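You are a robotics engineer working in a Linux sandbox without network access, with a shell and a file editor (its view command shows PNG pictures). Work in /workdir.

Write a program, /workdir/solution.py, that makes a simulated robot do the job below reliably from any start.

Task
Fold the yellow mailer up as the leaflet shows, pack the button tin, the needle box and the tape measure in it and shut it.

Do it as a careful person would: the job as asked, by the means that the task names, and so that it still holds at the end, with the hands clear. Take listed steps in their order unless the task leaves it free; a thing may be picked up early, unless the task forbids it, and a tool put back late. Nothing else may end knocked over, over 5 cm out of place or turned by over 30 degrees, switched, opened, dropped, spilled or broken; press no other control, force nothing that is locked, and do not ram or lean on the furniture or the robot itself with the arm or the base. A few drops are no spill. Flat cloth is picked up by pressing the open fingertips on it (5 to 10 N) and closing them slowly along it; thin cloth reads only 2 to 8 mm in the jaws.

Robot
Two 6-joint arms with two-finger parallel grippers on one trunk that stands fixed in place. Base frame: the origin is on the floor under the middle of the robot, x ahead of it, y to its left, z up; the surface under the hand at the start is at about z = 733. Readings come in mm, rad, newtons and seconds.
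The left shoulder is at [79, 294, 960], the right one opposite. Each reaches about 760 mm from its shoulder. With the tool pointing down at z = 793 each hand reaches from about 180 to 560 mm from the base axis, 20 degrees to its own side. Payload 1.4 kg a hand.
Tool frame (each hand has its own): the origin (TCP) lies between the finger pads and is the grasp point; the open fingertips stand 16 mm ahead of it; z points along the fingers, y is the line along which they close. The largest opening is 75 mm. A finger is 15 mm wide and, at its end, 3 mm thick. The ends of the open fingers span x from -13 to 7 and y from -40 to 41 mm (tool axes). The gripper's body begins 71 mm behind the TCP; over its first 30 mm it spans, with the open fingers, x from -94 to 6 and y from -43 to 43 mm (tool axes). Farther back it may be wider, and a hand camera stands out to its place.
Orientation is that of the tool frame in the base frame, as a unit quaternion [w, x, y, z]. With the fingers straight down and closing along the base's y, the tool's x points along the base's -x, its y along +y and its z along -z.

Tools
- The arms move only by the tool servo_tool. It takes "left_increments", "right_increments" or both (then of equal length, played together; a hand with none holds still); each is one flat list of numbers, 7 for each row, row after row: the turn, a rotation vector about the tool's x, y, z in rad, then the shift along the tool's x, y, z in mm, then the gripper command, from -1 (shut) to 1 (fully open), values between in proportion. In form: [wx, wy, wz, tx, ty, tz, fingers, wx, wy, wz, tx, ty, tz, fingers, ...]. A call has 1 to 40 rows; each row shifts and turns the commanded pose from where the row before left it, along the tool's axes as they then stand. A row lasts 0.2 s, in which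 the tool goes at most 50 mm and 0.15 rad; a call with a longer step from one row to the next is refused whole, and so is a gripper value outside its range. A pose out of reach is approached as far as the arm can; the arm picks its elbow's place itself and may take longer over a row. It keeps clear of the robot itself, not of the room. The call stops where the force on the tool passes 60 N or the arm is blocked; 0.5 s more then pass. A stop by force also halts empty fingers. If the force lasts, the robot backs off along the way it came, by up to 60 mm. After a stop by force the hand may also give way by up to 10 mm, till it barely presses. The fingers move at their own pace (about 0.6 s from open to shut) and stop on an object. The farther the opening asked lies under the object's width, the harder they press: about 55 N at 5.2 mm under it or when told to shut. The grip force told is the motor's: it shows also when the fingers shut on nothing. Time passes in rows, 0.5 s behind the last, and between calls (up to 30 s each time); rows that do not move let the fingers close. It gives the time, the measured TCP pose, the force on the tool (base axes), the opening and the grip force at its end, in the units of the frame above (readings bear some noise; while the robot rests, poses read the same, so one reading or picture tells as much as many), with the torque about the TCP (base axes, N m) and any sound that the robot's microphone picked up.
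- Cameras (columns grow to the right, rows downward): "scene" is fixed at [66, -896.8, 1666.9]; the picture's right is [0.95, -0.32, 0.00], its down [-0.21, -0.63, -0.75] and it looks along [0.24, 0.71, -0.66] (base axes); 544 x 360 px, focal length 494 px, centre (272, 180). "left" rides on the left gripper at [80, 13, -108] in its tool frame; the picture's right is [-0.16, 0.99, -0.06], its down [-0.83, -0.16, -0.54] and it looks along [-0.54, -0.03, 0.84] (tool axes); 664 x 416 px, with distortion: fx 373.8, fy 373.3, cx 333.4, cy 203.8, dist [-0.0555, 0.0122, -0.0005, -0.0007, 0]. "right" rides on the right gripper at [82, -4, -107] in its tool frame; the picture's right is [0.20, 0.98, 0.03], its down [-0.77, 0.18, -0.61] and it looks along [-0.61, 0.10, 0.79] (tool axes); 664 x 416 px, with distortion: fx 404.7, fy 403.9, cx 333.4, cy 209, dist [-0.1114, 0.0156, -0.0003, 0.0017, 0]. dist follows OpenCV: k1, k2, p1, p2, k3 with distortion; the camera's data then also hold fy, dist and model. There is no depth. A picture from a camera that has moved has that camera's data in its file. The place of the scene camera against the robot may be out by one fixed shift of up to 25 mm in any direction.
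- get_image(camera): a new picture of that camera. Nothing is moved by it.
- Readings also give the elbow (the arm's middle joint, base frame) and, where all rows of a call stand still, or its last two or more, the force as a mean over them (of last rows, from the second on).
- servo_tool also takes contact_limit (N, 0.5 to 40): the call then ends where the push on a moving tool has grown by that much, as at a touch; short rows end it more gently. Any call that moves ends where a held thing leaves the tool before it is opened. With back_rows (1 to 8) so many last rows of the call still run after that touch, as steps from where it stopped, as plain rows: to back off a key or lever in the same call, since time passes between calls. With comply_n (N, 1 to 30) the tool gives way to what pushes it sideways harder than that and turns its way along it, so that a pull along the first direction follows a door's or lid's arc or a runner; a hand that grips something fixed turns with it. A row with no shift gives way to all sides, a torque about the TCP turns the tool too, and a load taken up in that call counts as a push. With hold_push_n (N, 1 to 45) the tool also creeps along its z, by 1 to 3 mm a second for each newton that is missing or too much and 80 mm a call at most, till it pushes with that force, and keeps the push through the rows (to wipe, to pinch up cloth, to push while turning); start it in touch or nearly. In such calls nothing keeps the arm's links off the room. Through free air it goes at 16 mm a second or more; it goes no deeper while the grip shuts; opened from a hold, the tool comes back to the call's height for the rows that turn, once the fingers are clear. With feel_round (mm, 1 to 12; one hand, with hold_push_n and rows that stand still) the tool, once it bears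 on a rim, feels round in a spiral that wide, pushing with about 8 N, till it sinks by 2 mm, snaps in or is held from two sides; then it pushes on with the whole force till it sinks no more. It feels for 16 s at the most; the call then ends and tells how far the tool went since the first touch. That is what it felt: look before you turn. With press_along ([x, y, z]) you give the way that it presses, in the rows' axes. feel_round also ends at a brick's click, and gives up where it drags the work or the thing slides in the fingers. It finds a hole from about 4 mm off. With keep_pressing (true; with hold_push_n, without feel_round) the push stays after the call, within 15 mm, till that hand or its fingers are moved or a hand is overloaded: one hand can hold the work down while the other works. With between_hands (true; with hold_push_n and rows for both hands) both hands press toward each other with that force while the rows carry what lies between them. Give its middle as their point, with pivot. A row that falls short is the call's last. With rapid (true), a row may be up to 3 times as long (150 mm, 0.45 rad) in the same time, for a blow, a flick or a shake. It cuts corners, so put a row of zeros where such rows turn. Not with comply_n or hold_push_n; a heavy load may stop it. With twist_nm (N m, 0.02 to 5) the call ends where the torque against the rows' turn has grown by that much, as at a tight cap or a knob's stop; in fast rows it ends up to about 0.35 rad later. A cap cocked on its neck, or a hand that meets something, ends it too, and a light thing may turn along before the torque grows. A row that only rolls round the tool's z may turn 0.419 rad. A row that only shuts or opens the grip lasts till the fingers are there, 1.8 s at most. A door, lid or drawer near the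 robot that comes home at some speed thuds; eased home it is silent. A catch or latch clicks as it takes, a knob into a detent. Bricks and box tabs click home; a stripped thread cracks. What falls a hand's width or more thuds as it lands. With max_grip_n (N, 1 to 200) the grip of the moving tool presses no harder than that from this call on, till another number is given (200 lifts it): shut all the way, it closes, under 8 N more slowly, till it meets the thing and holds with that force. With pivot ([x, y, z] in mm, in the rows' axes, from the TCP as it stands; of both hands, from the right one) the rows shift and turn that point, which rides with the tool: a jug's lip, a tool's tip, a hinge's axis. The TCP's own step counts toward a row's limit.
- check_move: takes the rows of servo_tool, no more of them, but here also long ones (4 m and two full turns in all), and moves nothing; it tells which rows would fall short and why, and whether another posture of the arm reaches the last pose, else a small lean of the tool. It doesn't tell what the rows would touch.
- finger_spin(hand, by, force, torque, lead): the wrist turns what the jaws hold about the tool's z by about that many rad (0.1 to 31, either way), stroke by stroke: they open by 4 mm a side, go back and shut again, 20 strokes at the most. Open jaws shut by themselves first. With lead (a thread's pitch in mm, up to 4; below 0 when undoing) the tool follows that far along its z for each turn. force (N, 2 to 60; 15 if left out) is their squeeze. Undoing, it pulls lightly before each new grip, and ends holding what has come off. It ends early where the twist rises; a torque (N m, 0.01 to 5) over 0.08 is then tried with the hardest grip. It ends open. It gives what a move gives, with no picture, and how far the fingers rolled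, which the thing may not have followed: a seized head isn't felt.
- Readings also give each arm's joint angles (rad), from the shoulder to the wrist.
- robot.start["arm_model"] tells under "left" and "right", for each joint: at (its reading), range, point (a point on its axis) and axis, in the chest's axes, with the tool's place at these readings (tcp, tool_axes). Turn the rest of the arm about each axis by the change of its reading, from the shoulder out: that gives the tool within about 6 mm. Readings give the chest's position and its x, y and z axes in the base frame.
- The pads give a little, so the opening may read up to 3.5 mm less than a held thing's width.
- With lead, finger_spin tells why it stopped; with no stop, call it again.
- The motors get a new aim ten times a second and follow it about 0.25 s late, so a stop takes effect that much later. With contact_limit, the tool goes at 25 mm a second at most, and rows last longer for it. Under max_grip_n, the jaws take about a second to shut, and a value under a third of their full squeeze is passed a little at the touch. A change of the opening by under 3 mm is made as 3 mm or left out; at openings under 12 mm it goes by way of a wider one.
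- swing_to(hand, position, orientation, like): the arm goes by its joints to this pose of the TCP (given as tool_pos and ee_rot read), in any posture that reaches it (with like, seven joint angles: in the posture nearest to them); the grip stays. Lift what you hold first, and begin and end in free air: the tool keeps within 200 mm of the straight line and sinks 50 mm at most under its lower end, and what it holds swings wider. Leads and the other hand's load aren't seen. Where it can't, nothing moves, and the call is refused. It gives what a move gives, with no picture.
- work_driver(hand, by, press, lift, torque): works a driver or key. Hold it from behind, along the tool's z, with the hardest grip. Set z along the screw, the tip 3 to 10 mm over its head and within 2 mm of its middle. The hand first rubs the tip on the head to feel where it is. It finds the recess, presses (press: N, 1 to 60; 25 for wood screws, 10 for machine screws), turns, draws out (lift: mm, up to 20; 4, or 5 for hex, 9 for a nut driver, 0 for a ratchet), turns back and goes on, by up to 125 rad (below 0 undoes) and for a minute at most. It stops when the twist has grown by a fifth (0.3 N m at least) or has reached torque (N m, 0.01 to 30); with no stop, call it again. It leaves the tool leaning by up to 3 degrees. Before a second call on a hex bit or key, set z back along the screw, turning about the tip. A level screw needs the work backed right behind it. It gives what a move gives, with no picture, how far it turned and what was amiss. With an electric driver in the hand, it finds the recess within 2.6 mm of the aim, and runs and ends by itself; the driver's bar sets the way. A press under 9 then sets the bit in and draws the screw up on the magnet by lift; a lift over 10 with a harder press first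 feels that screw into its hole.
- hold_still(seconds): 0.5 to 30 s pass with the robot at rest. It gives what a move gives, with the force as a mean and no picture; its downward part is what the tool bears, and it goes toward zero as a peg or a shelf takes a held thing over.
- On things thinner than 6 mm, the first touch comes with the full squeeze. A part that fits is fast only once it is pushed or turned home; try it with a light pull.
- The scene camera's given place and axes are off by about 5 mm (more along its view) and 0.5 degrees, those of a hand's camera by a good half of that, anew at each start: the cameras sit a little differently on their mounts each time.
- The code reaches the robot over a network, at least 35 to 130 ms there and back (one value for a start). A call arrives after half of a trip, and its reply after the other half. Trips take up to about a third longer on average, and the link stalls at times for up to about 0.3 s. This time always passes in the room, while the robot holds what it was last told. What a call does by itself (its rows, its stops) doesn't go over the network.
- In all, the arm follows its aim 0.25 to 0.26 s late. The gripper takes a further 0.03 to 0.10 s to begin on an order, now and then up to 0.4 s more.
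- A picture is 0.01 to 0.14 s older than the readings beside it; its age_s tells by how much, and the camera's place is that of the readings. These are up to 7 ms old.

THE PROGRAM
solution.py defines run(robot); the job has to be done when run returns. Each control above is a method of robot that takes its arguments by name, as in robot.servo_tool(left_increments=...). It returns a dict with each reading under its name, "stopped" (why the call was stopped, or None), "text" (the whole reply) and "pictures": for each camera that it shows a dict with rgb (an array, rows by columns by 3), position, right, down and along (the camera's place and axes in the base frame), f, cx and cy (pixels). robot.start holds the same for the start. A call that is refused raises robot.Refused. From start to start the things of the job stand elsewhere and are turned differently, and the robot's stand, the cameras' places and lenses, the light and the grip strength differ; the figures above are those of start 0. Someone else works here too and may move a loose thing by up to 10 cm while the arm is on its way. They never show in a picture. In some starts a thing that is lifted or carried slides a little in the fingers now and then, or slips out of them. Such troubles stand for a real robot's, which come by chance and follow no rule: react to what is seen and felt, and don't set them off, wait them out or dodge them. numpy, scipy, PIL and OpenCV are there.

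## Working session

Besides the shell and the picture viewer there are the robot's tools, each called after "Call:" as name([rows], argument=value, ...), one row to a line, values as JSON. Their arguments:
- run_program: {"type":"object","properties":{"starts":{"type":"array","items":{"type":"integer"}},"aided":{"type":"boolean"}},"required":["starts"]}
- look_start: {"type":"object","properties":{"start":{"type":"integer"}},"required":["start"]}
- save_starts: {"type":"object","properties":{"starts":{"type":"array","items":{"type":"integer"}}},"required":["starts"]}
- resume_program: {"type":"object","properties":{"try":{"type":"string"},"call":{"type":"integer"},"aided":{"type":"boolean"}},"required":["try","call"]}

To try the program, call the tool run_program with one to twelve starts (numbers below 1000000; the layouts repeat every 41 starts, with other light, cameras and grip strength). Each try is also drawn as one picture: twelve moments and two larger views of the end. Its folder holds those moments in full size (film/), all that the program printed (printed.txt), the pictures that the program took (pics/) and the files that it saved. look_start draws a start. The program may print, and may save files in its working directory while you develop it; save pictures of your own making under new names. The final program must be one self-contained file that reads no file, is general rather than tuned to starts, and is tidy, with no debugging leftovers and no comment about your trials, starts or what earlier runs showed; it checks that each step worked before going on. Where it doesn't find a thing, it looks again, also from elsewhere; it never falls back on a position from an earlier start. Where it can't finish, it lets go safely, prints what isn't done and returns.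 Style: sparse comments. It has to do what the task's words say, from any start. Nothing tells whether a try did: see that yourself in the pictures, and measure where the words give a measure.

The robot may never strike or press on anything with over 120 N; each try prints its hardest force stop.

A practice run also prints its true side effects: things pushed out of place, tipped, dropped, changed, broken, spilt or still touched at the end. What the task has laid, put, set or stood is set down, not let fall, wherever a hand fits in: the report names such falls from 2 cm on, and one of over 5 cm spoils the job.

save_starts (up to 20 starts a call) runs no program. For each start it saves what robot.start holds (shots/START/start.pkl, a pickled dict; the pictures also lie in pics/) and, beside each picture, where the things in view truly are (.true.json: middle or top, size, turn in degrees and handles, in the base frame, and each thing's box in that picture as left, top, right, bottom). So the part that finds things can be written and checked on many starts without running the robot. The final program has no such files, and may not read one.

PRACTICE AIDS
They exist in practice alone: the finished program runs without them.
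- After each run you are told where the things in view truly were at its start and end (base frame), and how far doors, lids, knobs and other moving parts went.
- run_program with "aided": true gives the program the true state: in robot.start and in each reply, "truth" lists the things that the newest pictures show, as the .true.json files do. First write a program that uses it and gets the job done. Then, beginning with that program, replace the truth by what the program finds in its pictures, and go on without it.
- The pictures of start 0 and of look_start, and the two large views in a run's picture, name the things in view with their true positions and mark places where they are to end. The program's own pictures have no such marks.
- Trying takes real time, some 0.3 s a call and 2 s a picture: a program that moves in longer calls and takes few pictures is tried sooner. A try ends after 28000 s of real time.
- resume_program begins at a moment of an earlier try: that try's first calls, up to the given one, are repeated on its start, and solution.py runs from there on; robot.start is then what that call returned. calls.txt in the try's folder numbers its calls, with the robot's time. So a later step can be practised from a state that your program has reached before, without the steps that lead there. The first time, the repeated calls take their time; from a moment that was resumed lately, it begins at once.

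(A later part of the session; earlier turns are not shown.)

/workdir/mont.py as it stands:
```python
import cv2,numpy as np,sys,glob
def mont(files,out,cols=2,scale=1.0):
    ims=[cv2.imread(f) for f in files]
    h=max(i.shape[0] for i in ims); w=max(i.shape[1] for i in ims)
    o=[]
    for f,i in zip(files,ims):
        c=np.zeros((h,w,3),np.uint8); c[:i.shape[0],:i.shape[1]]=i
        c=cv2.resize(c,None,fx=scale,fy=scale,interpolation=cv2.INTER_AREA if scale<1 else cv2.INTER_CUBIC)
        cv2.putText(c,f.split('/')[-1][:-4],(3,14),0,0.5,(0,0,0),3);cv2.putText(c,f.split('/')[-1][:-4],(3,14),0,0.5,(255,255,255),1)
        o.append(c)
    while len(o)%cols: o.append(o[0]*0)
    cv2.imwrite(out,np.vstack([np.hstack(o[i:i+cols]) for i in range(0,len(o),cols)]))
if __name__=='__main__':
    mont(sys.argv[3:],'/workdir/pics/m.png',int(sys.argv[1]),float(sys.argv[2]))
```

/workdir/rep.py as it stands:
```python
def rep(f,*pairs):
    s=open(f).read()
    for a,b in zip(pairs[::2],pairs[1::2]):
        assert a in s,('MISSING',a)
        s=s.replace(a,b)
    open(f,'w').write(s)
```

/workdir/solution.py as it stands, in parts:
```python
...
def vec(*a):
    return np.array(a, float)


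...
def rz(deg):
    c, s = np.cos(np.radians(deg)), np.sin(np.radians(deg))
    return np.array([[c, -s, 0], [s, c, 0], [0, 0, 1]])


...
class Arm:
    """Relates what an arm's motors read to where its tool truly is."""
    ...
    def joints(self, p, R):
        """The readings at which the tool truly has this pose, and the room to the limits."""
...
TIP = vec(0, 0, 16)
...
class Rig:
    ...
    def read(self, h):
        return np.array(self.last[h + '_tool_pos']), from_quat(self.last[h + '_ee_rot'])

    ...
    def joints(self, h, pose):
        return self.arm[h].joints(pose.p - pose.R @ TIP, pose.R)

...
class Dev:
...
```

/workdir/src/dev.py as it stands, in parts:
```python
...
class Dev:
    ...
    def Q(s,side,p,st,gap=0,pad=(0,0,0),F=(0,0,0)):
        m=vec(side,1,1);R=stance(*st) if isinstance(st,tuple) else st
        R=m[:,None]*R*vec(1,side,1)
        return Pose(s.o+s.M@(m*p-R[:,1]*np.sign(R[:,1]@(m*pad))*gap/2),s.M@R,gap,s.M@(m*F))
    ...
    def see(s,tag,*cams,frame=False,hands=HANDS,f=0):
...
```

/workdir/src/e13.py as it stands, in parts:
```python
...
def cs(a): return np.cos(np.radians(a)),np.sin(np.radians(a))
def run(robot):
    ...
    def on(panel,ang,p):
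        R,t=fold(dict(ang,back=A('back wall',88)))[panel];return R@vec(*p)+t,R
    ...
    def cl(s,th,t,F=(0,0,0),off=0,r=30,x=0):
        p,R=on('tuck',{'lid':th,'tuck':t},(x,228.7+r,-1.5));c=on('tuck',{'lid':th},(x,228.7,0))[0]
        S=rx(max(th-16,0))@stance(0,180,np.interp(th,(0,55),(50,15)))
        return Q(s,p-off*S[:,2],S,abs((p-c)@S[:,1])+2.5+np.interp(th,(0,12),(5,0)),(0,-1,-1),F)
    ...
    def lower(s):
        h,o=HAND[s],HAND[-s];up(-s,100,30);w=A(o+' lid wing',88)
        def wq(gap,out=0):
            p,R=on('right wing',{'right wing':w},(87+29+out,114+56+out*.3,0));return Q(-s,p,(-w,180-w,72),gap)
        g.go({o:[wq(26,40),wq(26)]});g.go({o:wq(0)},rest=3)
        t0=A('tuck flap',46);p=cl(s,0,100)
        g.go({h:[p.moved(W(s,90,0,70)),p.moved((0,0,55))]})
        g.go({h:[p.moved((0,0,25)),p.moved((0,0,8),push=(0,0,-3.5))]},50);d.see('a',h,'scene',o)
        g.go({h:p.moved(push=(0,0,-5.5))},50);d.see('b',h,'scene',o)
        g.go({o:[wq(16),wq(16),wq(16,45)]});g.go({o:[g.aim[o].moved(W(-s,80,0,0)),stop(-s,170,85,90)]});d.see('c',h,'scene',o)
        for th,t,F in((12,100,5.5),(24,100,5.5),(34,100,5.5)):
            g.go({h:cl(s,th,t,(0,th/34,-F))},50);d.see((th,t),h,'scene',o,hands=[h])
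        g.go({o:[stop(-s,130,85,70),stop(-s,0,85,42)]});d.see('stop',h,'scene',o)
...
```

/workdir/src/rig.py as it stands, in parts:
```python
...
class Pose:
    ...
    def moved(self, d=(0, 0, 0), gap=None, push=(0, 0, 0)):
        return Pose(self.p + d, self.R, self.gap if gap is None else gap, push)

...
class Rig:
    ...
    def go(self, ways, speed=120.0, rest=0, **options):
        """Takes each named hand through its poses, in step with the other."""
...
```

```bash
cd /workdir && cat src/kin.py src/cam.py src/arm.py src/box.py src/rig.py src/dev.py; cat b.sh dr.sh v.sh
```

```text
import numpy as np
import cv2
from scipy.optimize import least_squares
from scipy.spatial.transform import Rotation as Rot

HANDS = ('left', 'right')
SIDE = {'left': 1.0, 'right': -1.0}
DOWN = np.diag([-1.0, 1.0, -1.0])
LOW = np.array([-2.583, -1.536, 0.035, -1.536, 0.035, -2.059])
HIGH = np.array([3.019, 2.059, 3.054, 1.536, 3.107, 2.059])
FLANGE = np.array([[0.0, 0, 1], [0, 1, 0], [-1, 0, 0]])
FORE, FORE_LEAN = np.hypot(245, 60), np.arctan2(60, 245)


def vec(*a):
    return np.array(a, float)


def unit(v):
    return np.asarray(v, float) / np.linalg.norm(v)


def rx(deg):
    c, s = np.cos(np.radians(deg)), np.sin(np.radians(deg))
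    return np.array([[1, 0, 0], [0, c, -s], [0, s, c]])


def ry(deg):
    c, s = np.cos(np.radians(deg)), np.sin(np.radians(deg))
    return np.array([[c, 0, s], [0, 1, 0], [-s, 0, c]])


def rz(deg):
    c, s = np.cos(np.radians(deg)), np.sin(np.radians(deg))
    return np.array([[c, -s, 0], [s, c, 0], [0, 0, 1]])


def turn(w):
    return cv2.Rodrigues(np.asarray(w, float))[0]


def turn_of(R):
    return Rot.from_matrix(R).as_rotvec()


def from_quat(q):
    return Rot.from_quat([q[1], q[2], q[3], q[0]]).as_matrix()


def chain(hand, q):
    """Points on the six joint axes, the axes, and the tool's place and axes."""
    s, d = SIDE[hand], np.degrees(q)
    R0 = rz(-s * d[0])
    p0 = vec(60, 300 * s, 960)
    p1 = p0 + 20 * R0[:, 0]
    R1 = R0 @ ry(d[1])
    p2 = p1 + 264 * R1[:, 2]
    R2 = R1 @ ry(d[2] - 90)
    p3 = p2 + R2 @ vec(245, 0, 60)
    R3 = R2 @ ry(d[3])
    p4 = p3 + 74 * R3[:, 0]
    R4 = R3 @ rz(s * (d[4] - 90))
    R = R4 @ rx(-s * d[5]) @ FLANGE
    axes = [vec(0, 0, -s), R0[:, 1], R0[:, 1], R0[:, 1], s * R3[:, 2], -s * R4[:, 0]]
    return np.array([p0, p1, p2, p3, p4, p4]), np.array(axes), p4 + R @ vec(44, 0, 166.3), R


def solve_arm(hand, p, R):
    """Joint angles for a tool pose, and the room (rad) left to the nearest limit."""
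    s = SIDE[hand]
    w = p - R @ vec(44, 0, 166.3) - vec(60, 300 * s, 960)
    yaw = np.arctan2(w[1], w[0])
    L = rz(-np.degrees(yaw)) @ R
    side, pitch = np.arcsin(np.clip(L[1, 2], -1, 1)), np.arctan2(-L[2, 2], L[0, 2])
    X = (ry(np.degrees(pitch)) @ rz(np.degrees(side))).T @ L @ FLANGE.T
    r, z = np.hypot(w[0], w[1]) - 20 - 74 * np.cos(pitch), w[2] + 74 * np.sin(pitch)
    span = np.hypot(r, z)
    bend = np.arccos(np.clip((span ** 2 - 264 ** 2 - FORE ** 2) / (2 * 264 * FORE), -1, 1))
    q1 = np.arctan2(r, z) - np.arctan2(FORE * np.sin(bend), 264 + FORE * np.cos(bend))
    q2 = bend + FORE_LEAN
    q = vec(-s * yaw, q1, q2, pitch - q1 - q2 + np.pi / 2, np.pi / 2 + s * side,
            -s * np.arctan2(X[2, 1], X[1, 1]))
    return q, min((q - LOW).min(), (HIGH - q).min(), (264 + FORE - span) / 100)


class View:
    """A picture with its lens; p and R (columns right, down, along) are the camera's pose as told."""

    def __init__(self, pic):
        self.rgb = np.ascontiguousarray(pic['rgb'], np.uint8)
        self.h, self.w = self.rgb.shape[:2]
        self.f = vec(pic['f'], pic.get('fy', pic['f']))
        self.c = vec(pic['cx'] - 0.5, pic['cy'] - 0.5)
        self.dist = np.array(pic.get('dist', [0] * 5), float)
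        self.p = np.array(pic['position'], float)
        self.R = Rot.from_matrix(np.array([pic['right'], pic['down'], pic['along']]).T).as_matrix()

    def pixels(self, X):
        """Pixels of points in the camera's axes, and whether they lie in the picture."""
        z = np.maximum(X[..., 2], 1.0)
        x, y = X[..., 0] / z, X[..., 1] / z
        k1, k2, p1, p2, k3 = self.dist
        r2 = np.minimum(x * x + y * y, 2.0)
        k = 1 + r2 * (k1 + r2 * (k2 + r2 * k3))
        uv = np.stack([x * k + 2 * p1 * x * y + p2 * (r2 + 2 * x * x),
                       y * k + p1 * (r2 + 2 * y * y) + 2 * p2 * x * y], -1) * self.f + self.c
        seen = (X[..., 2] > 20) & (r2 < 2) & (uv > 2).all(-1) & (uv < vec(self.w, self.h) - 3).all(-1)
        return uv, seen

    def rays(self, uv):
        K = np.array([[self.f[0], 0, self.c[0]], [0, self.f[1], self.c[1]], [0, 0, 1]])
        stop = (cv2.TERM_CRITERIA_COUNT, 20, 0)
        xy = cv2.undistortPointsIter(np.asarray(uv, float).reshape(-1, 1, 2), K, self.dist, None, None, stop)
        return np.c_[xy[:, 0], np.ones(len(xy))]


# Expected size of an arm's reading errors: joint zeros, gains and sags (deg), link lengths,
# base shift and lean, tool shift, camera shift and lean.
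ERRORS = np.r_[[2.5] * 6, [0.6] * 6, [0.5] * 6, [1.5] * 3, [8] * 3, [0.8] * 3, [1] * 3, [3] * 3, [0.4] * 3]
DRAG = np.radians([0.11, 0.45, 0.42, 0.28, 0.26, 0.26])
STIFFNESS = vec(78, 78, 78, 10.5, 10.5, 10) * 1000
FLEX = vec(0.25, 0.08, 0.08, 0.07, 0.07, 0.12)


class Arm:
    """Relates what an arm's motors read to where its tool truly is."""

    def __init__(self, hand):
        self.hand = hand
        self.errors = np.zeros(len(ERRORS))

    def terms(self, q):
        P, A, _, R = chain(self.hand, q)
        spots = np.array([(P[1] + P[2]) / 2, (P[2] + P[3]) / 2, (P[3] + P[4]) / 2,
                          P[4] + 30 * R[:, 2], P[4] + 80 * R[:, 2]])
        weight = vec(13.7, 9.8, 4.4, 3.9, 6.9) / 1000
        lever = np.array([weight[max(j - 1, 0):] @ (spots[max(j - 1, 0):] - P[j]) for j in range(6)])
        load = (lever[:, 0] * A[:, 1] - lever[:, 1] * A[:, 0]) / vec(1, 8, 6, 1, 1, 1)
        return np.array([np.ones(6), q - vec(0.6, 0.7, 1.5, 0.7, 1.57, 0), load - vec(0, 0.8, 0.8, 0, 0, 0)])

    def true(self, q, errors=None, terms=None):
        e = self.errors if errors is None else errors
        terms = self.terms(q) if terms is None else terms
        P, _, p, R = chain(self.hand, q + np.radians((e[:18].reshape(3, 6) * terms).sum(0)))
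        p = p + (e[18:21] / vec(264, FORE, 74)) @ (P[2:5] - P[1:4]) + R @ e[27:30]
        B = turn(np.radians(e[24:27]))
        return B @ (p - vec(400, 0, 750)) + vec(400, 0, 750) + e[21:24], B @ R

    def joints(self, p, R):
        """The readings at which the tool truly has this pose, and the room to the limits."""
        a, A = p, R
        for _ in range(3):
            b, B = self.true(solve_arm(self.hand, a, A)[0])
            a, A = a + p - b, R @ B.T @ A
        return solve_arm(self.hand, a, A)


def pattern():
    """The mailer's panels: parent, direction away from the crease, the crease's distance, outline."""
    def whole(*half):
        return [*half, *[(-x, y) for x, y in half[::-1]]]

    panels = {
        'base': (None, (0, 0), 0, whole((98.3, -59), (98.3, 59))),
        'front': ('base', (0, -1), 59, whole((4, -103.8), (8.5, -107.5), (10.5, -113.5), (95, -113.5), (95, -59))),
        'back': ('base', (0, 1), 59, whole((95, 59), (95, 114))),
        'lid': ('back', (0, 1), 114, whole((87, 114), (87, 228.7))),
        'tuck': ('lid', (0, 1), 228.7, whole((82, 228.7), (82, 257), (79.3, 267), (72, 274.3), (62, 277)))}
    ear = [(95, 62.3), (145.7, 62.3), (149, 66), (149, 95.7), (123.7, 109.7), (95, 111.7)]
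    side = {
        'outer': ('base', 98.3, [(98.3, -60), (153.3, -60), (153.3, 60), (98.3, 60)]),
        'top': ('outer', 153.3, [(153.3, -56), (160.1, -56), (160.1, 56), (153.3, 56)]),
        'inner': ('top', 160.1, [(160.1, -55.7), (211.7, -53), (211.7, 53), (160.1, 55.7)]),
        'back ear': ('back', 95, ear),
        'front ear': ('front', 95, [(x, -y) for x, y in ear[::-1]]),
        'wing': ('lid', 87, [(87, 116.7), (95, 118), (105, 124.3), (116.7, 138.3), (132, 165), (132, 205.7),
                             (87, 221.4)])}
    for hand, s in (('right', 1), ('left', -1)):
        for name, (parent, crease, outline) in side.items():
            panels[hand + ' ' + name] = (parent if parent in panels else hand + ' ' + parent, (s, 0), crease,
                                         [(s * x, y) for x, y in outline[::s]])
    return {k: (parent, vec(*u, 0), crease, np.c_[outline, np.zeros(len(outline))])
            for k, (parent, u, crease, outline) in panels.items()}


PANELS = pattern()
CREASES = [k for k in PANELS if k != 'base']
UP = vec(0, 0, 1)


def fold(angles):
    """For each panel the axes and shift that take its flat points into the mailer's frame."""
    out = {'base': (np.eye(3), vec(0, 0, 1.5))}
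    for k in CREASES:
        parent, u, crease, _ = PANELS[k]
        R, t = out[parent]
        H = turn(np.radians(angles.get(k, 0.0)) * vec(u[1], -u[0], 0))
        out[k] = R @ H, t + crease * R @ (u - H @ u)
    return out


TIP = vec(0, 0, 16)


class Trouble(Exception):
    pass


class Pose:
    """Where a hand's fingertips (midway between them) are, its axes, its opening and the force it exerts."""

    def __init__(self, p, R, gap=0.0, push=(0, 0, 0)):
        self.p, self.R, self.gap, self.push = np.array(p, float), R, float(gap), np.array(push, float)

    def moved(self, d=(0, 0, 0), gap=None, push=(0, 0, 0)):
        return Pose(self.p + d, self.R, self.gap if gap is None else gap, push)

    def toward(self, other, t):
        return Pose(self.p + t * (other.p - self.p), self.R @ turn(t * turn_of(self.R.T @ other.R)),
                    self.gap + t * (other.gap - self.gap), self.push + t * (other.push - self.push))


def stance(camera, toward=0.0, tilt=0.0):
    """Tool axes: upright with the camera at this bearing, then tilted to point toward a bearing."""
    return rz(toward) @ ry(-tilt) @ rz(camera + 180 - toward) @ DOWN


class Rig:
    """Moves both hands through true poses."""

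    def __init__(self, robot):
        self.robot, self.last = robot, robot.start
        self.arm = {h: Arm(h) for h in HANDS}
        self.sent, self.aim, self.q, self.lead = {}, {}, {}, {}
        for h in HANDS:
            self.adopt(h)

    def read(self, h):
        return np.array(self.last[h + '_tool_pos']), from_quat(self.last[h + '_ee_rot'])

    def angles(self, h):
        """The joint angles, with the flex under load that the motors don't see."""
        q = solve_arm(h, *self.read(h))[0]
        return q - FLEX * (solve_arm(h, *self.sent[h])[0] - self.lead[h] - q)

    def at(self, h):
        p, R = self.arm[h].true(self.angles(h))
        return Pose(p + R @ TIP, R, self.last[h + '_opening'])

    def force(self, h):
        return np.array(self.last[h + '_force'])

    def adopt(self, h):
        gap = self.aim[h].gap if h in self.aim else None
        self.sent[h], self.lead[h] = self.read(h), np.zeros(6)
        self.q[h], self.aim[h] = self.angles(h), self.at(h).moved(gap=gap)

    def joints(self, h, pose):
        return self.arm[h].joints(pose.p - pose.R @ TIP, pose.R)

    def row(self, h, pose):
        q, room = self.joints(h, pose)
        if room < 0.005:
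            raise Trouble('the %s hand cannot reach %s' % (h, pose.p.round()))
        # The command leads each joint by its friction.
        lead = self.lead[h]
        self.lead[h] = np.clip(lead + 3 * (q - self.q[h]), np.minimum(lead, -DRAG), np.maximum(lead, DRAG))
        self.lead[h] += (np.clip(self.lead[h], -DRAG, DRAG) - self.lead[h]) * np.minimum(1, 10 * abs(q - self.q[h]))
        P, A, p, R = chain(h, q)
        wind = np.cross(A, p + R @ TIP - P) @ pose.push / STIFFNESS
        p, R = chain(h, q + self.lead[h] + wind)[2:]
        p0, R0 = self.sent[h]
        self.sent[h], self.aim[h], self.q[h] = (p, R), pose, q
        return [*turn_of(R0.T @ R), *(R0.T @ (p - p0)), np.clip(pose.gap / 37.5 - 1, -1, 1)]

    def play(self, paths, **options):
        for k in range(0, len(next(iter(paths.values()))), 40):
            rows = {h + '_increments': [float(x) for pose in path[k:k + 40] for x in self.row(h, pose)]
                    for h, path in paths.items()}
            self.last = self.robot.servo_tool(**rows, **options)
            notes = [l for l in self.last['text'].split('\n')
                     if not l.startswith(('left_', 'right_', 'left joints', 'right joints', 'chest', 't:', 'truth'))]
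            if notes:
                print(notes)
            if self.last['stopped'] or 'short' in self.last['text']:
                for h in paths:
                    self.adopt(h)
                raise Trouble(str(notes))

    def go(self, ways, speed=120.0, rest=0, **options):
        """Takes each named hand through its poses, in step with the other."""
        ways = {h: [w] if isinstance(w, Pose) else list(w) for h, w in ways.items()}
        paths = {h: [self.aim[h]] for h in ways}
        for i in range(max(map(len, ways.values()))):
            legs = {h: (paths[h][-1], w[min(i, len(w) - 1)]) for h, w in ways.items()}
            n = max(max(np.linalg.norm(b.p - a.p) / (0.2 * speed), np.linalg.norm(turn_of(a.R.T @ b.R)) / 0.125,
                        abs(b.gap - a.gap) / 25, np.linalg.norm(b.push - a.push) / 4, 1) for a, b in legs.values())
            n = int(np.ceil(n - 1e-6))
            for h, (a, b) in legs.items():
                paths[h] += [a.toward(b, (k + 1) / n) for k in range(n)]
        self.play({h: p[1:] + p[-1:] * rest for h, p in paths.items()}, **options)

    def settle(self, *hands, within=0.8):
        """Trims the commands of hands in free air till they stand where they should."""
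        for _ in range(4):
            off = [h for h in hands if np.linalg.norm(self.at(h).p - self.aim[h].p) > within]
            if not off:
                return
            for h in off:
                self.lead[h] = np.clip(self.lead[h] + self.q[h] - self.angles(h), -3 * DRAG, 3 * DRAG)
            self.play({h: [self.aim[h]] for h in off})

    def give(self, h, way):
        """How far (mm) the fingertips yield to a newton along this way."""
        P, A, p, R = chain(h, self.q[h])
        return np.sum((np.cross(A, p + R @ TIP - P) @ way) ** 2 / STIFFNESS)

    def bear(self, h, steps, force=0.0, most=12.0, speed=70.0, see=None):
        """Follows (pose, way) steps against a resistance, pushing along each way as hard as it takes."""
        for i, (pose, way) in enumerate(steps + steps[-1:] * 4):
            self.go({h: pose.moved(push=pose.push + force * way)}, speed)
            lag = (pose.p - self.at(h).p) @ way
            if see:
                see('%.1f' % force)
            if i >= len(steps) - 1 and (abs(lag) < 1.2 or force >= most):
                break
            force = np.clip(force + lag / self.give(h, way), 0, most)
        return round(float(force), 1), round(float(lag), 1)
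np.set_printoptions(precision=1,suppress=True,linewidth=200)
import pickle,os
SHORT={'left':'L','right':'R','front':'f','back':'b','ear':'E','wall':'','outer':'out','inner':'in','top':'top','lid':'lid','wing':'W','tuck':'tuck','flap':''}
I=lambda v:'('+','.join('%d'%round(x) for x in v)+')'
class Count:
    def __init__(s,robot,n=0): s.r=robot;s.n=n;s.start=robot.start;s.Refused=robot.Refused
    def __getattr__(s,k):
        def f(**kw):
            s.n+=1
            return getattr(s.r,k)(**kw)
        return f
class Dev:
    def __init__(s,robot,start=None):
        if start is None and robot.start['t']>0: start=int(os.getcwd().split('start')[-1])
        if start is None: start=min((13,37,38),key=lambda n:np.abs(np.subtract(pickle.load(open(f'/workdir/shots/{n}/start.pkl','rb'))['left_tool_pos'],robot.start['left_tool_pos'])).sum())
        s.dry=type(robot).__name__=='Fake';s.robot=Count(robot);s.rig=g=Rig(s.robot);s.T={};s.done=[];s.log=[]
        cal=pickle.load(open('/workdir/devcal.pkl','rb'))
        for h in HANDS: g.arm[h].errors=cal[str(start),h];g.adopt(h)
        if robot.start['t']>0:
            num=lambda k:np.array(k.split('.')[0].split('_'),float)
            f=max(['/workdir/ck/'+k for k in os.listdir('/workdir/ck') if abs(num(k)-num(s.key())).max()<3],key=os.path.getmtime)
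            d=pickle.load(open(f,'rb'));s.robot.n=d.pop('n');s.done=d.pop('done',[]);s.o,s.M=d.pop('frame');s.T=d.pop('T')
            d['aim']={h:Pose(*v) for h,v in d['aim'].items()};g.__dict__.update(d)
        else:
            s.o,y={37:(vec(350,-85,739),-92),38:(vec(373,-48,728),-87.5),13:(vec(421,-17,737),-88.6)}[start];s.M=rz(y)
    def key(s): return '_'.join('%d'%round(x) for x in s.rig.last['left_tool_pos']+s.rig.last['right_tool_pos'])
    def ck(s,name):
        if s.dry: return s.robot.r.tell('<'+name+'>')
        g=s.rig;g.last=s.robot.hold_still(seconds=.5);os.makedirs('/workdir/ck',exist_ok=True)
        pickle.dump(dict(done=s.done,n=s.robot.n,frame=(s.o,s.M),T=s.T,sent=g.sent,q=g.q,lead=g.lead,aim={h:(a.p,a.R,a.gap,a.push) for h,a in g.aim.items()}),open('/workdir/ck/%s.pkl'%s.key(),'wb'))
        print('CK',name,s.robot.n)
    def P(s,p,R,gap=0,finger=0,F=(0,0,0)): return Pose(s.o+s.M@(vec(*p)-R[:,1]*finger*(gap/2+1.5)),s.M@R,gap,s.M@vec(*F))
    def Q(s,side,p,st,gap=0,pad=(0,0,0),F=(0,0,0)):
        m=vec(side,1,1);R=stance(*st) if isinstance(st,tuple) else st
        R=m[:,None]*R*vec(1,side,1)
        return Pose(s.o+s.M@(m*p-R[:,1]*np.sign(R[:,1]@(m*pad))*gap/2),s.M@R,gap,s.M@(m*F))
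    def loc(s,h,finger=0):
        a=s.rig.at(h);return s.M.T@(a.p+a.R[:,1]*finger*(a.gap/2)-s.o)
    def see(s,tag,*cams,frame=False,hands=HANDS,f=0):
        new={}
        if s.dry: return s.robot.r.w and s.robot.r.tell(tag)
        for c in cams or ('scene',):
            r=s.robot.get_image(camera=c)
            new.update({t['name']:t for t in r['truth']})
            s.log.append(dict(tag=tag,cam=c,pic=r['pictures'][c],truth=r['truth'],sent=dict(s.rig.sent),read={k:v for k,v in s.rig.last.items() if k not in('pictures','truth')}))
        old=dict(s.T);s.T.update(new)
        m=s.T['yellow mailer']
        o=' '.join('%s=%.0f'%(''.join(SHORT[w] for w in k.split()[2:]),t['now']) for k,t in sorted(new.items()) if abs(t.get('now',0)-old.get(k,{}).get('now',0))>.9)
        print(tag,'|',o,'| box',I(s.M.T@(m['centre']-s.o)),int(m['yaw']),m['tilt'],'|',*[f"{h[0]} e{I(s.M.T@(s.rig.at(h).p-s.rig.aim[h].p))} F{I(s.M.T@s.rig.force(h))} g{s.rig.last[h+'_opening']:.0f}" for h in hands])
        if frame: s.o[:2]=m['centre'][:2];s.M=rz(m['yaw'])
        return {k[14:]:t.get('now') for k,t in s.T.items()}
    def save(s): pickle.dump(s.log,open('log.pkl','wb'))
    def step(s,f,*a):
        name=f.__name__+str(a)
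        if name not in s.done:
            f(*a);s.done.append(name);s.ck(name)
cat src/kin.py src/cam.py src/arm.py src/box.py src/rig.py src/dev.py src/$1.py > solution.py
python3 dry.py ${1:-37} 2>&1 | tr '\n' ' ' | sed 's/ 0[.0]* / /g' | tail -c ${2:-400}; echo
# v.sh cols scale n [pattern]: last n pictures of the newest run
d=$(ls -dt runs/* | head -1); echo $d; python3 mont.py $1 $2 $(ls $d/pics/*$4.png | tail -$3)
```

Call:
resume_program(try="055_start37", call=399, aided=true)

```text
start 37: the program crashed; ended at 578 s after 18 calls; force stops 0; side effects: none; picture: runs/058_start37/film.png
truly, at the start (base frame, mm): yellow mailer middle [350.0, -85.0, 741.0], turned -92.0 degrees; button tin middle [355.0, 258.0, 751.0], turned 73.0 degrees; yellow mailer inside top [354.0, -86.0, 742.0], turned -92.0 degrees; needle box middle [380.0, -393.0, 750.0], turned -5.0 degrees; tape measure middle [513.0, 229.0, 748.0], turned -30.0 degrees; yellow mailer left front ear middle [268.0, 38.0, 741.0], turned to -0.0 degrees (shut 90.0, open 0.0); yellow mailer left wall top middle [355.0, 71.0, 741.0], turned to 0.0 degrees (shut 90.0, open 0.0); yellow mailer left outer wall middle [354.0, 41.0, 741.0], turned to -0.0 degrees (shut 90.0, open 0.0); yellow mailer left inner wall middle [356.0, 102.0, 741.0], turned to 0.0 degrees (shut 90.0, open 0.0); yellow mailer right front ear middle [261.0, -203.0, 741.0], turned to -0.0 degrees (shut 90.0, open 0.0); yellow mailer right outer wall middle [346.0, -211.0, 741.0], turned to -0.0 degrees (shut 90.0, open 0.0); yellow mailer front wall middle [264.0, -83.0, 741.0], turned to 0.0 degrees (shut 90.0, open 0.0); yellow mailer right wall top middle [345.0, -242.0, 741.0], turned to 0.0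 degrees (shut 90.0, open 0.0); yellow mailer right inner wall middle [344.0, -272.0, 741.0], turned to 0.0 degrees (shut 90.0, open 0.0); yellow mailer left back ear middle [439.0, 33.0, 741.0], turned to 0.0 degrees (shut 90.0, open 0.0); yellow mailer right back ear middle [431.0, -209.0, 741.0], turned to 0.0 degrees (shut 90.0, open 0.0)
truly, at the end (base frame, mm): yellow mailer middle [416.0, 11.0, 741.0], turned -88.0 degrees; button tin middle [355.0, 258.0, 751.0], turned 73.0 degrees; needle box middle [380.0, -393.0, 750.0], turned -5.0 degrees; tape measure middle [513.0, 229.0, 748.0], turned -30.0 degrees; yellow mailer tuck flap middle [459.0, 13.0, 930.0], turned to 34.4 degrees (shut 90.0, open 0.0); yellow mailer lid middle [473.0, 13.0, 853.0], turned to 0.0 degrees (shut 90.0, open 0.0); yellow mailer right lid wing middle [457.0, -75.0, 854.0], turned to 88.6 degrees (shut 90.0, open 0.0); yellow mailer left lid wing middle [450.0, 100.0, 854.0], turned to 88.1 degrees (shut 90.0, open 0.0); yellow mailer left wall top middle [412.0, 106.0, 796.0], turned to 93.5 degrees (shut 90.0, open 0.0); yellow mailer right wall top middle [420.0, -84.0, 796.0], turned to 91.7 degrees (shut 90.0, open 0.0); yellow mailer back wall middle [475.0, 13.0, 768.0], turned to 90.8 degrees (shut 90.0, open 0.0); yellow mailer left outer wall middle [412.0, 109.0, 769.0], turned to 89.5 degrees (shut 90.0, open 0.0); yellow mailer left inner wall middle [412.0, 102.0, 768.0], turned to 85.7 degrees (shut 90.0, open 0.0); yellow mailer right inner wall middle [420.0, -80.0, 769.0], turned to 87.6 degrees (shut 90.0, open 0.0); yellow mailer right front ear middle [387.0, -85.0, 767.0], turned to 89.5 degrees (shut 90.0, open 0.0); yellow mailer front wall middle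 [357.0, 8.0, 768.0], turned to 90.1 degrees (shut 90.0, open 0.0)
truly, parts that move: yellow mailer left front ear turns from 90 (shut) to 0 (open) degrees: -0 at the start, -0 to 89.5 on the way, 89.5 at the end; yellow mailer left wall top turns from 90 (shut) to 0 (open) degrees: 0 at the start, 0 to 93.5 on the way, 93.5 at the end; yellow mailer left outer wall turns from 90 (shut) to 0 (open) degrees: -0 at the start, -0 to 89.5 on the way, 89.5 at the end; yellow mailer left inner wall turns from 90 (shut) to 0 (open) degrees: 0 at the start, 0 to 85.7 on the way, 85.7 at the end; yellow mailer right front ear turns from 90 (shut) to 0 (open) degrees: -0 at the start, -0 to 89.5 on the way, 89.5 at the end; yellow mailer right outer wall turns from 90 (shut) to 0 (open) degrees: -0 at the start, -0 to -0 on the way, -0 at the end; yellow mailer front wall turns from 90 (shut) to 0 (open) degrees: 0 at the start, 0 to 90.1 on the way, 90.1 at the end; yellow mailer right wall top turns from 90 (shut) to 0 (open) degrees: 0 at the start, 0 to 91.7 on the way, 91.7 at the end
a |  | box (-1,0,2) -86 0 | l e(0,2,2) F(-1,-1,1) g2 r e(5,-6,-19) F(1,-5,0) g39
b | tuck=50 | box (-2,-1,2) -86 0 | l e(-1,2,2) F(0,1,0) g2 r e(7,-8,-20) F(2,-3,7) g38
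c | LlidW=88 lid=-2 | box (-4,0,2) -88 0 | l e(-2,1,0) F(1,-6,0) g0 r e(7,-6,-19) F(-1,0,3) g38
['stopped in row 3 (right hand): the held thing left the tool; the commanded pose is now the measured one']
Traceback (most recent call last):
  File "solution.py", line 589, in run
    d.step(lower,1)
    ~~~~~~^^^^^^^^^
  File "solution.py", line 384, in step
    f(*a);s.done.append(name);s.ck(name)
    ~^^^^
  File "solution.py", line 546, in lower
    g.go({h:cl(s,th,t,(0,th/34,-F))},50);d.see((th,t),h,'scene',o,hands=[h])
    ~~~~^^^^^^^^^^^^^^^^^^^^^^^^^^^^^^^^
  File "solution.py", line 301, in go
    self.play({h: p[1:] + p[-1:] * rest for h, p in paths.items()}, **options)
    ~~~~~~~~~^^^^^^^^^^^^^^^^^^^^^^^^^^^^^^^^^^^^^^^^^^^^^^^^^^^^^^^^^^^^^^^^^
  File "solution.py", line 288, in play
    raise Trouble(str(notes))
<run_path>.Trouble: ['stopped in row 3 (right hand): the held thing left the tool; the commanded pose is now the measured one']
```

```bash
cd /workdir && sh v.sh 3 0.8 9
```

```text
runs/058_start37
```

View /workdir/pics/m.png

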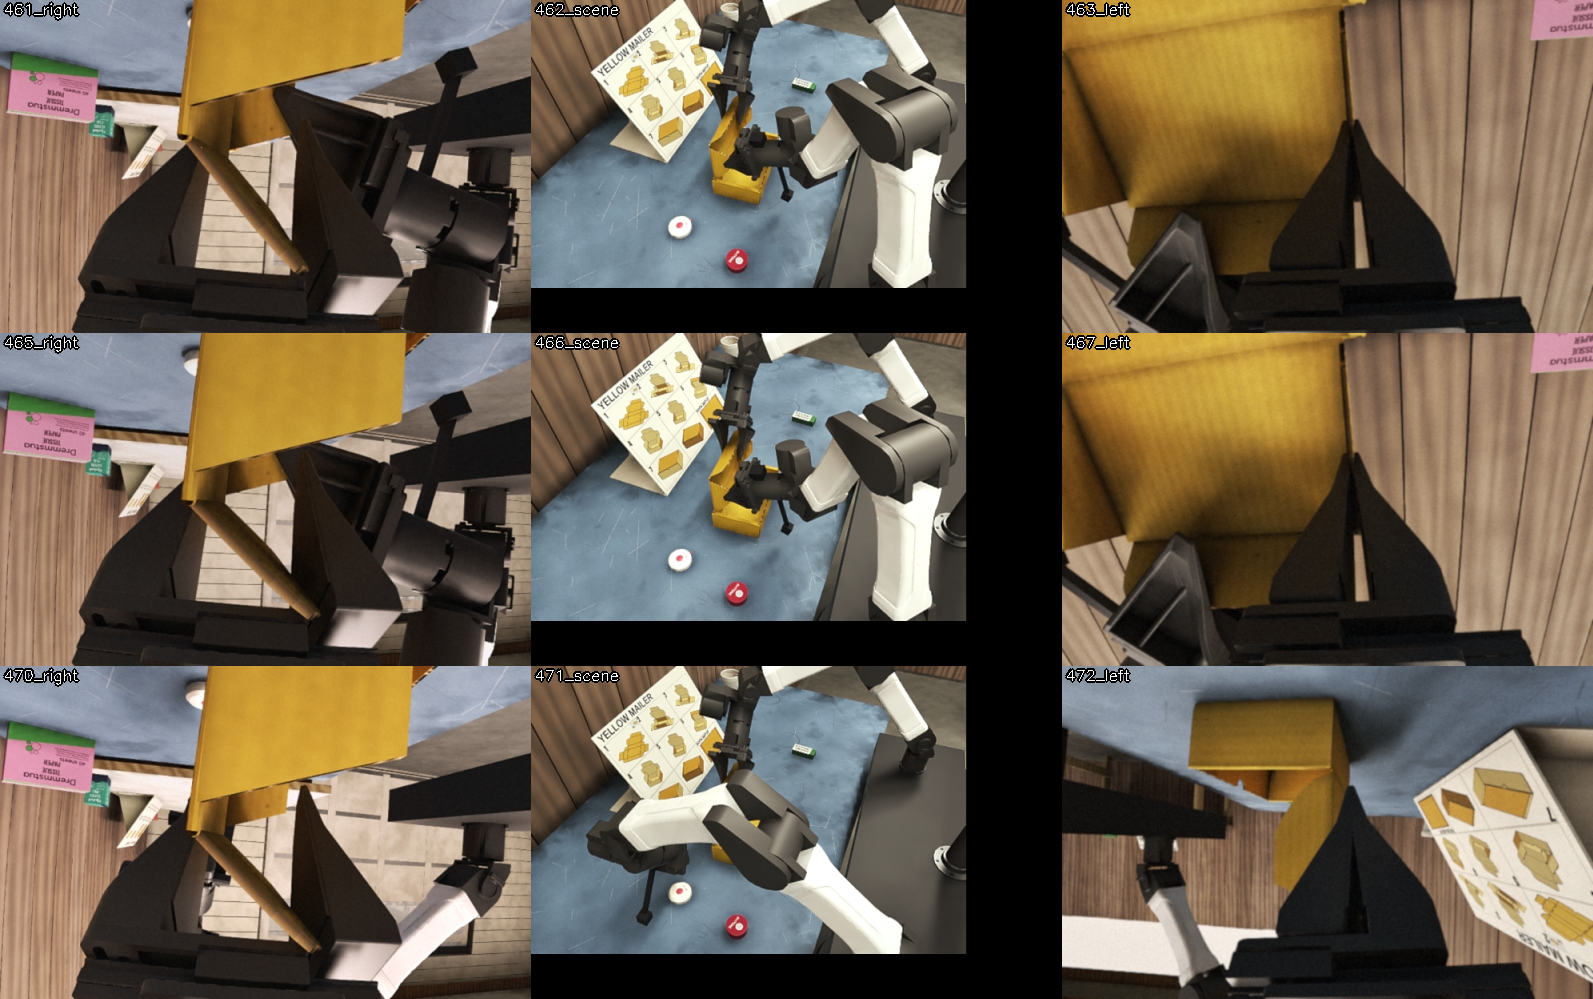

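```bash
cd /workdir && python3 - <<'E'
from rep import rep
rep('src/e13.py',"""        t0=A('tuck flap',46);p=cl(s,0,100)
        g.go({h:[p.moved(W(s,90,0,70)),p.moved((0,0,55))]})
        g.go({h:[p.moved((0,0,25)),p.moved((0,0,8),push=(0,0,-3.5))]},50);d.see('a',h,'scene',o)
""","""        t0=A('tuck flap',46);p=cl(s,0,100)
        def arc(t,F):
            c,n=cs(t);return Q(s,on('tuck',{'tuck':t},(0,258.7,-1.5-2.5*max(c,0)))[0],(0,180,50),p.gap,(0,-1,-1),(0,-F*c,-F*n))
        g.go({h:[arc(10,0).moved(W(s,90,0,50)),arc(10,0).moved((0,0,30)),arc(15,0)]})
        g.go({h:[arc(40,0),arc(55,1.5),arc(70,3.5),arc(85,5)]},50);d.see('a',h,'scene',o)
""")
E
sh b.sh e13; sh dr.sh 37 500
```

```text
-1,)> ; <roll(1,)> ;     0.0 0     13.999999999999998 0     13.999999999999998 0     0.0 0     0.0 0     0.0 0     0.0 0     35.0 0 <lock(1,)> ; 0 0 0 0 <seat(1,)> ; 0 0 0 0 <seat(1, 2)> ; <wall(1,)> ; <drop(-1, 2)> ; <park(-1,)> ; <roll(-1,)> ;     0.2 0 0     0.2 13.999999999999998 0     0.2 13.999999999999998 0     0.2 0 0     0.2 0 0     0.2 0 0     0.2 0 0     0.2 35.0 0 <lock(-1,)> ; 0 0 0 0 <seat(-1,)> ; <free()> ; <wing(1,)> ; <wing(-1,)> ; <tuck(1,)> ; <lower(1,)> ; <shut(1,)> ; end ;  
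```

Call:
resume_program(try="055_start37", call=399, aided=true)

```text
start 37: the program crashed; ended at 563 s after 3 calls; force stops 0; side effects: mk box left dust is still touched; picture: runs/059_start37/film.png
truly, at the start (base frame, mm): yellow mailer middle [350.0, -85.0, 741.0], turned -92.0 degrees; button tin middle [355.0, 258.0, 751.0], turned 73.0 degrees; yellow mailer inside top [354.0, -86.0, 742.0], turned -92.0 degrees; needle box middle [380.0, -393.0, 750.0], turned -5.0 degrees; tape measure middle [513.0, 229.0, 748.0], turned -30.0 degrees; yellow mailer left front ear middle [268.0, 38.0, 741.0], turned to -0.0 degrees (shut 90.0, open 0.0); yellow mailer left wall top middle [355.0, 71.0, 741.0], turned to 0.0 degrees (shut 90.0, open 0.0); yellow mailer left outer wall middle [354.0, 41.0, 741.0], turned to -0.0 degrees (shut 90.0, open 0.0); yellow mailer left inner wall middle [356.0, 102.0, 741.0], turned to 0.0 degrees (shut 90.0, open 0.0); yellow mailer right front ear middle [261.0, -203.0, 741.0], turned to -0.0 degrees (shut 90.0, open 0.0); yellow mailer right outer wall middle [346.0, -211.0, 741.0], turned to -0.0 degrees (shut 90.0, open 0.0); yellow mailer front wall middle [264.0, -83.0, 741.0], turned to 0.0 degrees (shut 90.0, open 0.0); yellow mailer right wall top middle [345.0, -242.0, 741.0], turned to 0.0 degrees (shut 90.0, open 0.0); yellow mailer right inner wall middle [344.0, -272.0, 741.0], turned to 0.0 degrees (shut 90.0, open 0.0); yellow mailer left back ear middle [439.0, 33.0, 741.0], turned to 0.0 degrees (shut 90.0, open 0.0); yellow mailer right back ear middle [431.0, -209.0, 741.0], turned to 0.0 degrees (shut 90.0, open 0.0)
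truly, at the end (base frame, mm): yellow mailer middle [430.0, 5.0, 741.0], turned -85.0 degrees; button tin middle [355.0, 258.0, 751.0], turned 73.0 degrees; yellow mailer inside top [434.0, 5.0, 743.0], turned -85.0 degrees; needle box middle [380.0, -393.0, 750.0], turned -5.0 degrees; tape measure middle [513.0, 229.0, 748.0], turned -30.0 degrees; yellow mailer left lid wing middle [463.0, 96.0, 855.0], turned to 87.9 degrees (shut 90.0, open 0.0); yellow mailer left wall top middle [422.0, 100.0, 796.0], turned to 93.5 degrees (shut 90.0, open 0.0); yellow mailer left inner wall middle [422.0, 96.0, 768.0], turned to 85.7 degrees (shut 90.0, open 0.0); yellow mailer left outer wall middle [421.0, 103.0, 769.0], turned to 89.5 degrees (shut 90.0, open 0.0); yellow mailer lid middle [491.0, 10.0, 854.0], turned to -1.0 degrees (shut 90.0, open 0.0); yellow mailer left front ear middle [389.0, 97.0, 767.0], turned to 89.5 degrees (shut 90.0, open 0.0); yellow mailer tuck flap middle [476.0, 9.0, 928.0], turned to 44.9 degrees (shut 90.0, open 0.0); yellow mailer back wall middle [489.0, 10.0, 769.0], turned to 89.3 degrees (shut 90.0, open 0.0); yellow mailer front wall middle [371.0, 0.0, 768.0], turned to 90.1 degrees (shut 90.0, open 0.0); yellow mailer right lid wing middle [479.0, -78.0, 856.0], turned to 88.6 degrees (shut 90.0, open 0.0); yellow mailer right wall top middle [438.0, -90.0, 796.0], turned to 91.7 degrees (shut 90.0, open 0.0)
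truly, parts that move: yellow mailer left front ear turns from 90 (shut) to 0 (open) degrees: -0 at the start, -0 to 89.5 on the way, 89.5 at the end; yellow mailer left wall top turns from 90 (shut) to 0 (open) degrees: 0 at the start, 0 to 93.5 on the way, 93.5 at the end; yellow mailer left outer wall turns from 90 (shut) to 0 (open) degrees: -0 at the start, -0 to 89.5 on the way, 89.5 at the end; yellow mailer left inner wall turns from 90 (shut) to 0 (open) degrees: 0 at the start, 0 to 85.7 on the way, 85.7 at the end; yellow mailer right front ear turns from 90 (shut) to 0 (open) degrees: -0 at the start, -0 to 89.5 on the way, 89.5 at the end; yellow mailer right outer wall turns from 90 (shut) to 0 (open) degrees: -0 at the start, -0 to -0 on the way, -0 at the end; yellow mailer front wall turns from 90 (shut) to 0 (open) degrees: 0 at the start, 0 to 90.1 on the way, 90.1 at the end; yellow mailer right wall top turns from 90 (shut) to 0 (open) degrees: 0 at the start, 0 to 91.7 on the way, 91.7 at the end
Traceback (most recent call last):
  File "solution.py", line 591, in run
    d.step(lower,1)
    ~~~~~~^^^^^^^^^
  File "solution.py", line 384, in step
    f(*a);s.done.append(name);s.ck(name)
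    ~^^^^
  File "solution.py", line 543, in lower
    g.go({h:[arc(10,0).moved(W(s,90,0,50)),arc(10,0).moved((0,0,30)),arc(15,0)]})
    ~~~~^^^^^^^^^^^^^^^^^^^^^^^^^^^^^^^^^^^^^^^^^^^^^^^^^^^^^^^^^^^^^^^^^^^^^^^^^
  File "solution.py", line 301, in go
    self.play({h: p[1:] + p[-1:] * rest for h, p in paths.items()}, **options)
    ~~~~~~~~~^^^^^^^^^^^^^^^^^^^^^^^^^^^^^^^^^^^^^^^^^^^^^^^^^^^^^^^^^^^^^^^^^
  File "solution.py", line 278, in play
    rows = {h + '_increments': [float(x) for pose in path[k:k + 40] for x in self.row(h, pose)]
                                                                             ~~~~~~~~^^^^^^^^^
  File "solution.py", line 264, in row
    raise Trouble('the %s hand cannot reach %s' % (h, pose.p.round()))
<run_path>.Trouble: the right hand cannot reach [515. -78. 990.]
```

```bash
cd /workdir && cat dry.py && cat > t22.py <<'E'
exec(open('solution.py').read())
import pickle
class D: pass
cal=pickle.load(open('devcal.pkl','rb'));arm=Arm('right');arm.errors=cal['37','right']
for ox in (430,400,380):
  d=D();d.o=vec(ox,5,739);d.M=rz(-85)
  for tilt in (50,60):
    out=[]
    for p in [(90,55,250),(40,55,230),(0,55,230),(0,55,205),(0,40,200),(0,30,170)]:
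        q=Dev.Q(d,1,p,(0,180,tilt),39,(0,-1,-1))
        j,r=arm.joints(q.p-q.R@TIP,q.R);out.append(round(r,2))
    print(ox,tilt,out,j)
E
python3 t22.py
```

```text
# dry.py [start]: runs solution.py on an ideal robot, reports reach and clearances
import sys,pickle,numpy as np,runpy
from scipy.spatial import cKDTree
from scipy.spatial.transform import Rotation as Rot
S=runpy.run_path('solution.py');chain,solve=S['chain'],S['solve_arm']
def cloud(h,p,R,gap):
    L=[]
    for z in np.arange(16,-60,-5.):
        t=np.interp(-z,[-16,5,50],[2.5,7,25]);xb=np.interp(-z,[-16,32,48],[-6,-50,-92])
        for x in np.linspace(xb,6,6):
            for s in(1,-1): L+=[(x,s*gap/2,z),(x,s*(gap/2+t),z)]
    L+=[(x,y,z) for x in np.linspace(-94,6,8) for y in np.linspace(-43,43,7) for z in(-71,-86)]
    L+=[(-44+32*np.cos(a),32*np.sin(a),z) for a in np.arange(0,6.28,.4) for z in range(-100,-200,-12)]
    L+=[(88+x,y,-120+z) for x in(-13,13) for y in(-13,13) for z in(-13,13)]+[(x,0,-130) for x in range(0,80,10)]
    P=chain(h,solve(h,p,R)[0])[0];u=np.random.RandomState(0).randn(60,3);u*=38/np.linalg.norm(u,axis=1)[:,None]
    return np.r_[np.array(L)@R.T+p,P[3]+u,(P[3]+P[4])/2+u]
class Fake:
    class Refused(Exception): pass
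    def __init__(s,n):
        s.start=pickle.load(open(f'shots/{n}/start.pkl','rb'));s.r=dict(s.start,text='t:',stopped=None);s.w={};s.C={};s.todo={'left':[],'right':[]}
        for h in s.todo: s.C[h]=[cloud(h,np.array(s.r[h+'_tool_pos']),S['from_quat'](s.r[h+'_ee_rot']),75)]*2
    def servo_tool(s,**k):
        def low(n,v,lim):
            if v<lim: s.w[n]=round(float(min(v,s.w.get(n,1e9))),2 if lim<1 else None)
        rows={h:np.reshape(k[h+'_increments'],(-1,7)) for h in('left','right') if h+'_increments' in k}
        for i in range(len(next(iter(rows.values())))):
            for h in rows:
                r=rows[h][i];low('step',50-np.linalg.norm(r[3:6]),0);low('turn',.15-np.linalg.norm(r[:3]),0);gap=(r[6]+1)*37.5
                (p,R),qa=s.todo[h].pop(0);a,A=chain(h,qa)[2:]
                b,B=chain(h,qa+(solve(h,p,R)[0]-qa)*S['FLEX']/(1+S['FLEX']))[2:];q=Rot.from_matrix(B).as_quat()
                s.r.update({h+'_tool_pos':list(b),h+'_ee_rot':[q[3],*q[:3]],h+'_opening':gap})
                low(h[0]+'room',solve(h,p,R)[1],.08);s.C[h]=c,_=cloud(h,p,R,gap),cloud(h,a,A,gap)
                low(h[0]+'body',np.hypot(np.maximum(c[:,0]-135,0),np.maximum(abs(c[:,2]-835)-50,0)).min(),18)
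            D=lambda a,b:cKDTree(a).query(b)[0].min()
            low('cc',D(s.C['left'][0],s.C['right'][0]),35)
            for h in rows: low('ca',D(s.C[h][0],s.C['left' if h=='right' else 'right'][1]),15)
        return dict(s.r)
    def tell(s,tag):
        print(tag,s.w or '',end='; ');s.w={}
    def hold_still(s,**k): return dict(s.r)
    def get_image(s,camera): return dict(s.r,truth=[])
F=Fake(int(sys.argv[1]));row=S['Rig'].row
def row2(g,h,pose):
    r=row(g,h,pose);F.todo[h].append((g.sent[h],g.q[h]));return r
S['Rig'].row=row2
S['run'](F);F.tell('end');print()
430 50 [np.float64(0.03), np.float64(0.16), np.float64(0.12), np.float64(0.23), np.float64(0.39), np.float64(0.6)] [ 0.4  0.7  1.2  0.8  0.7 -1.1]
430 60 [np.float64(0.16), np.float64(0.34), np.float64(0.34), np.float64(0.44), np.float64(0.53), np.float64(0.54)] [ 0.4  0.7  1.4  0.6  0.6 -1. ]
400 50 [np.float64(0.21), np.float64(0.42), np.float64(0.38), np.float64(0.49), np.float64(0.65), np.float64(0.72)] [ 0.5  0.6  1.4  0.7  0.8 -1. ]
400 60 [np.float64(0.31), np.float64(0.51), np.float64(0.54), np.float64(0.54), np.float64(0.55), np.float64(0.55)] [ 0.4  0.6  1.6  0.5  0.6 -1. ]
380 50 [np.float64(0.29), np.float64(0.5), np.float64(0.55), np.float64(0.67), np.float64(0.72), np.float64(0.73)] [ 0.5  0.5  1.5  0.6  0.8 -1. ]
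380 60 [np.float64(0.38), np.float64(0.51), np.float64(0.55), np.float64(0.55), np.float64(0.55), np.float64(0.56)] [ 0.4  0.5  1.7  0.4  0.6 -1. ]
```

```bash
cd /workdir && python3 - <<'E'
from rep import rep
rep('src/e13.py',"[arc(10,0).moved(W(s,90,0,50)),arc(10,0).moved((0,0,30)),arc(15,0)]","[arc(15,0).moved(W(s,70,-15,40)),arc(15,0).moved((0,0,25)),arc(15,0)]")
E
sh b.sh e13
```

```text
(no output)
```

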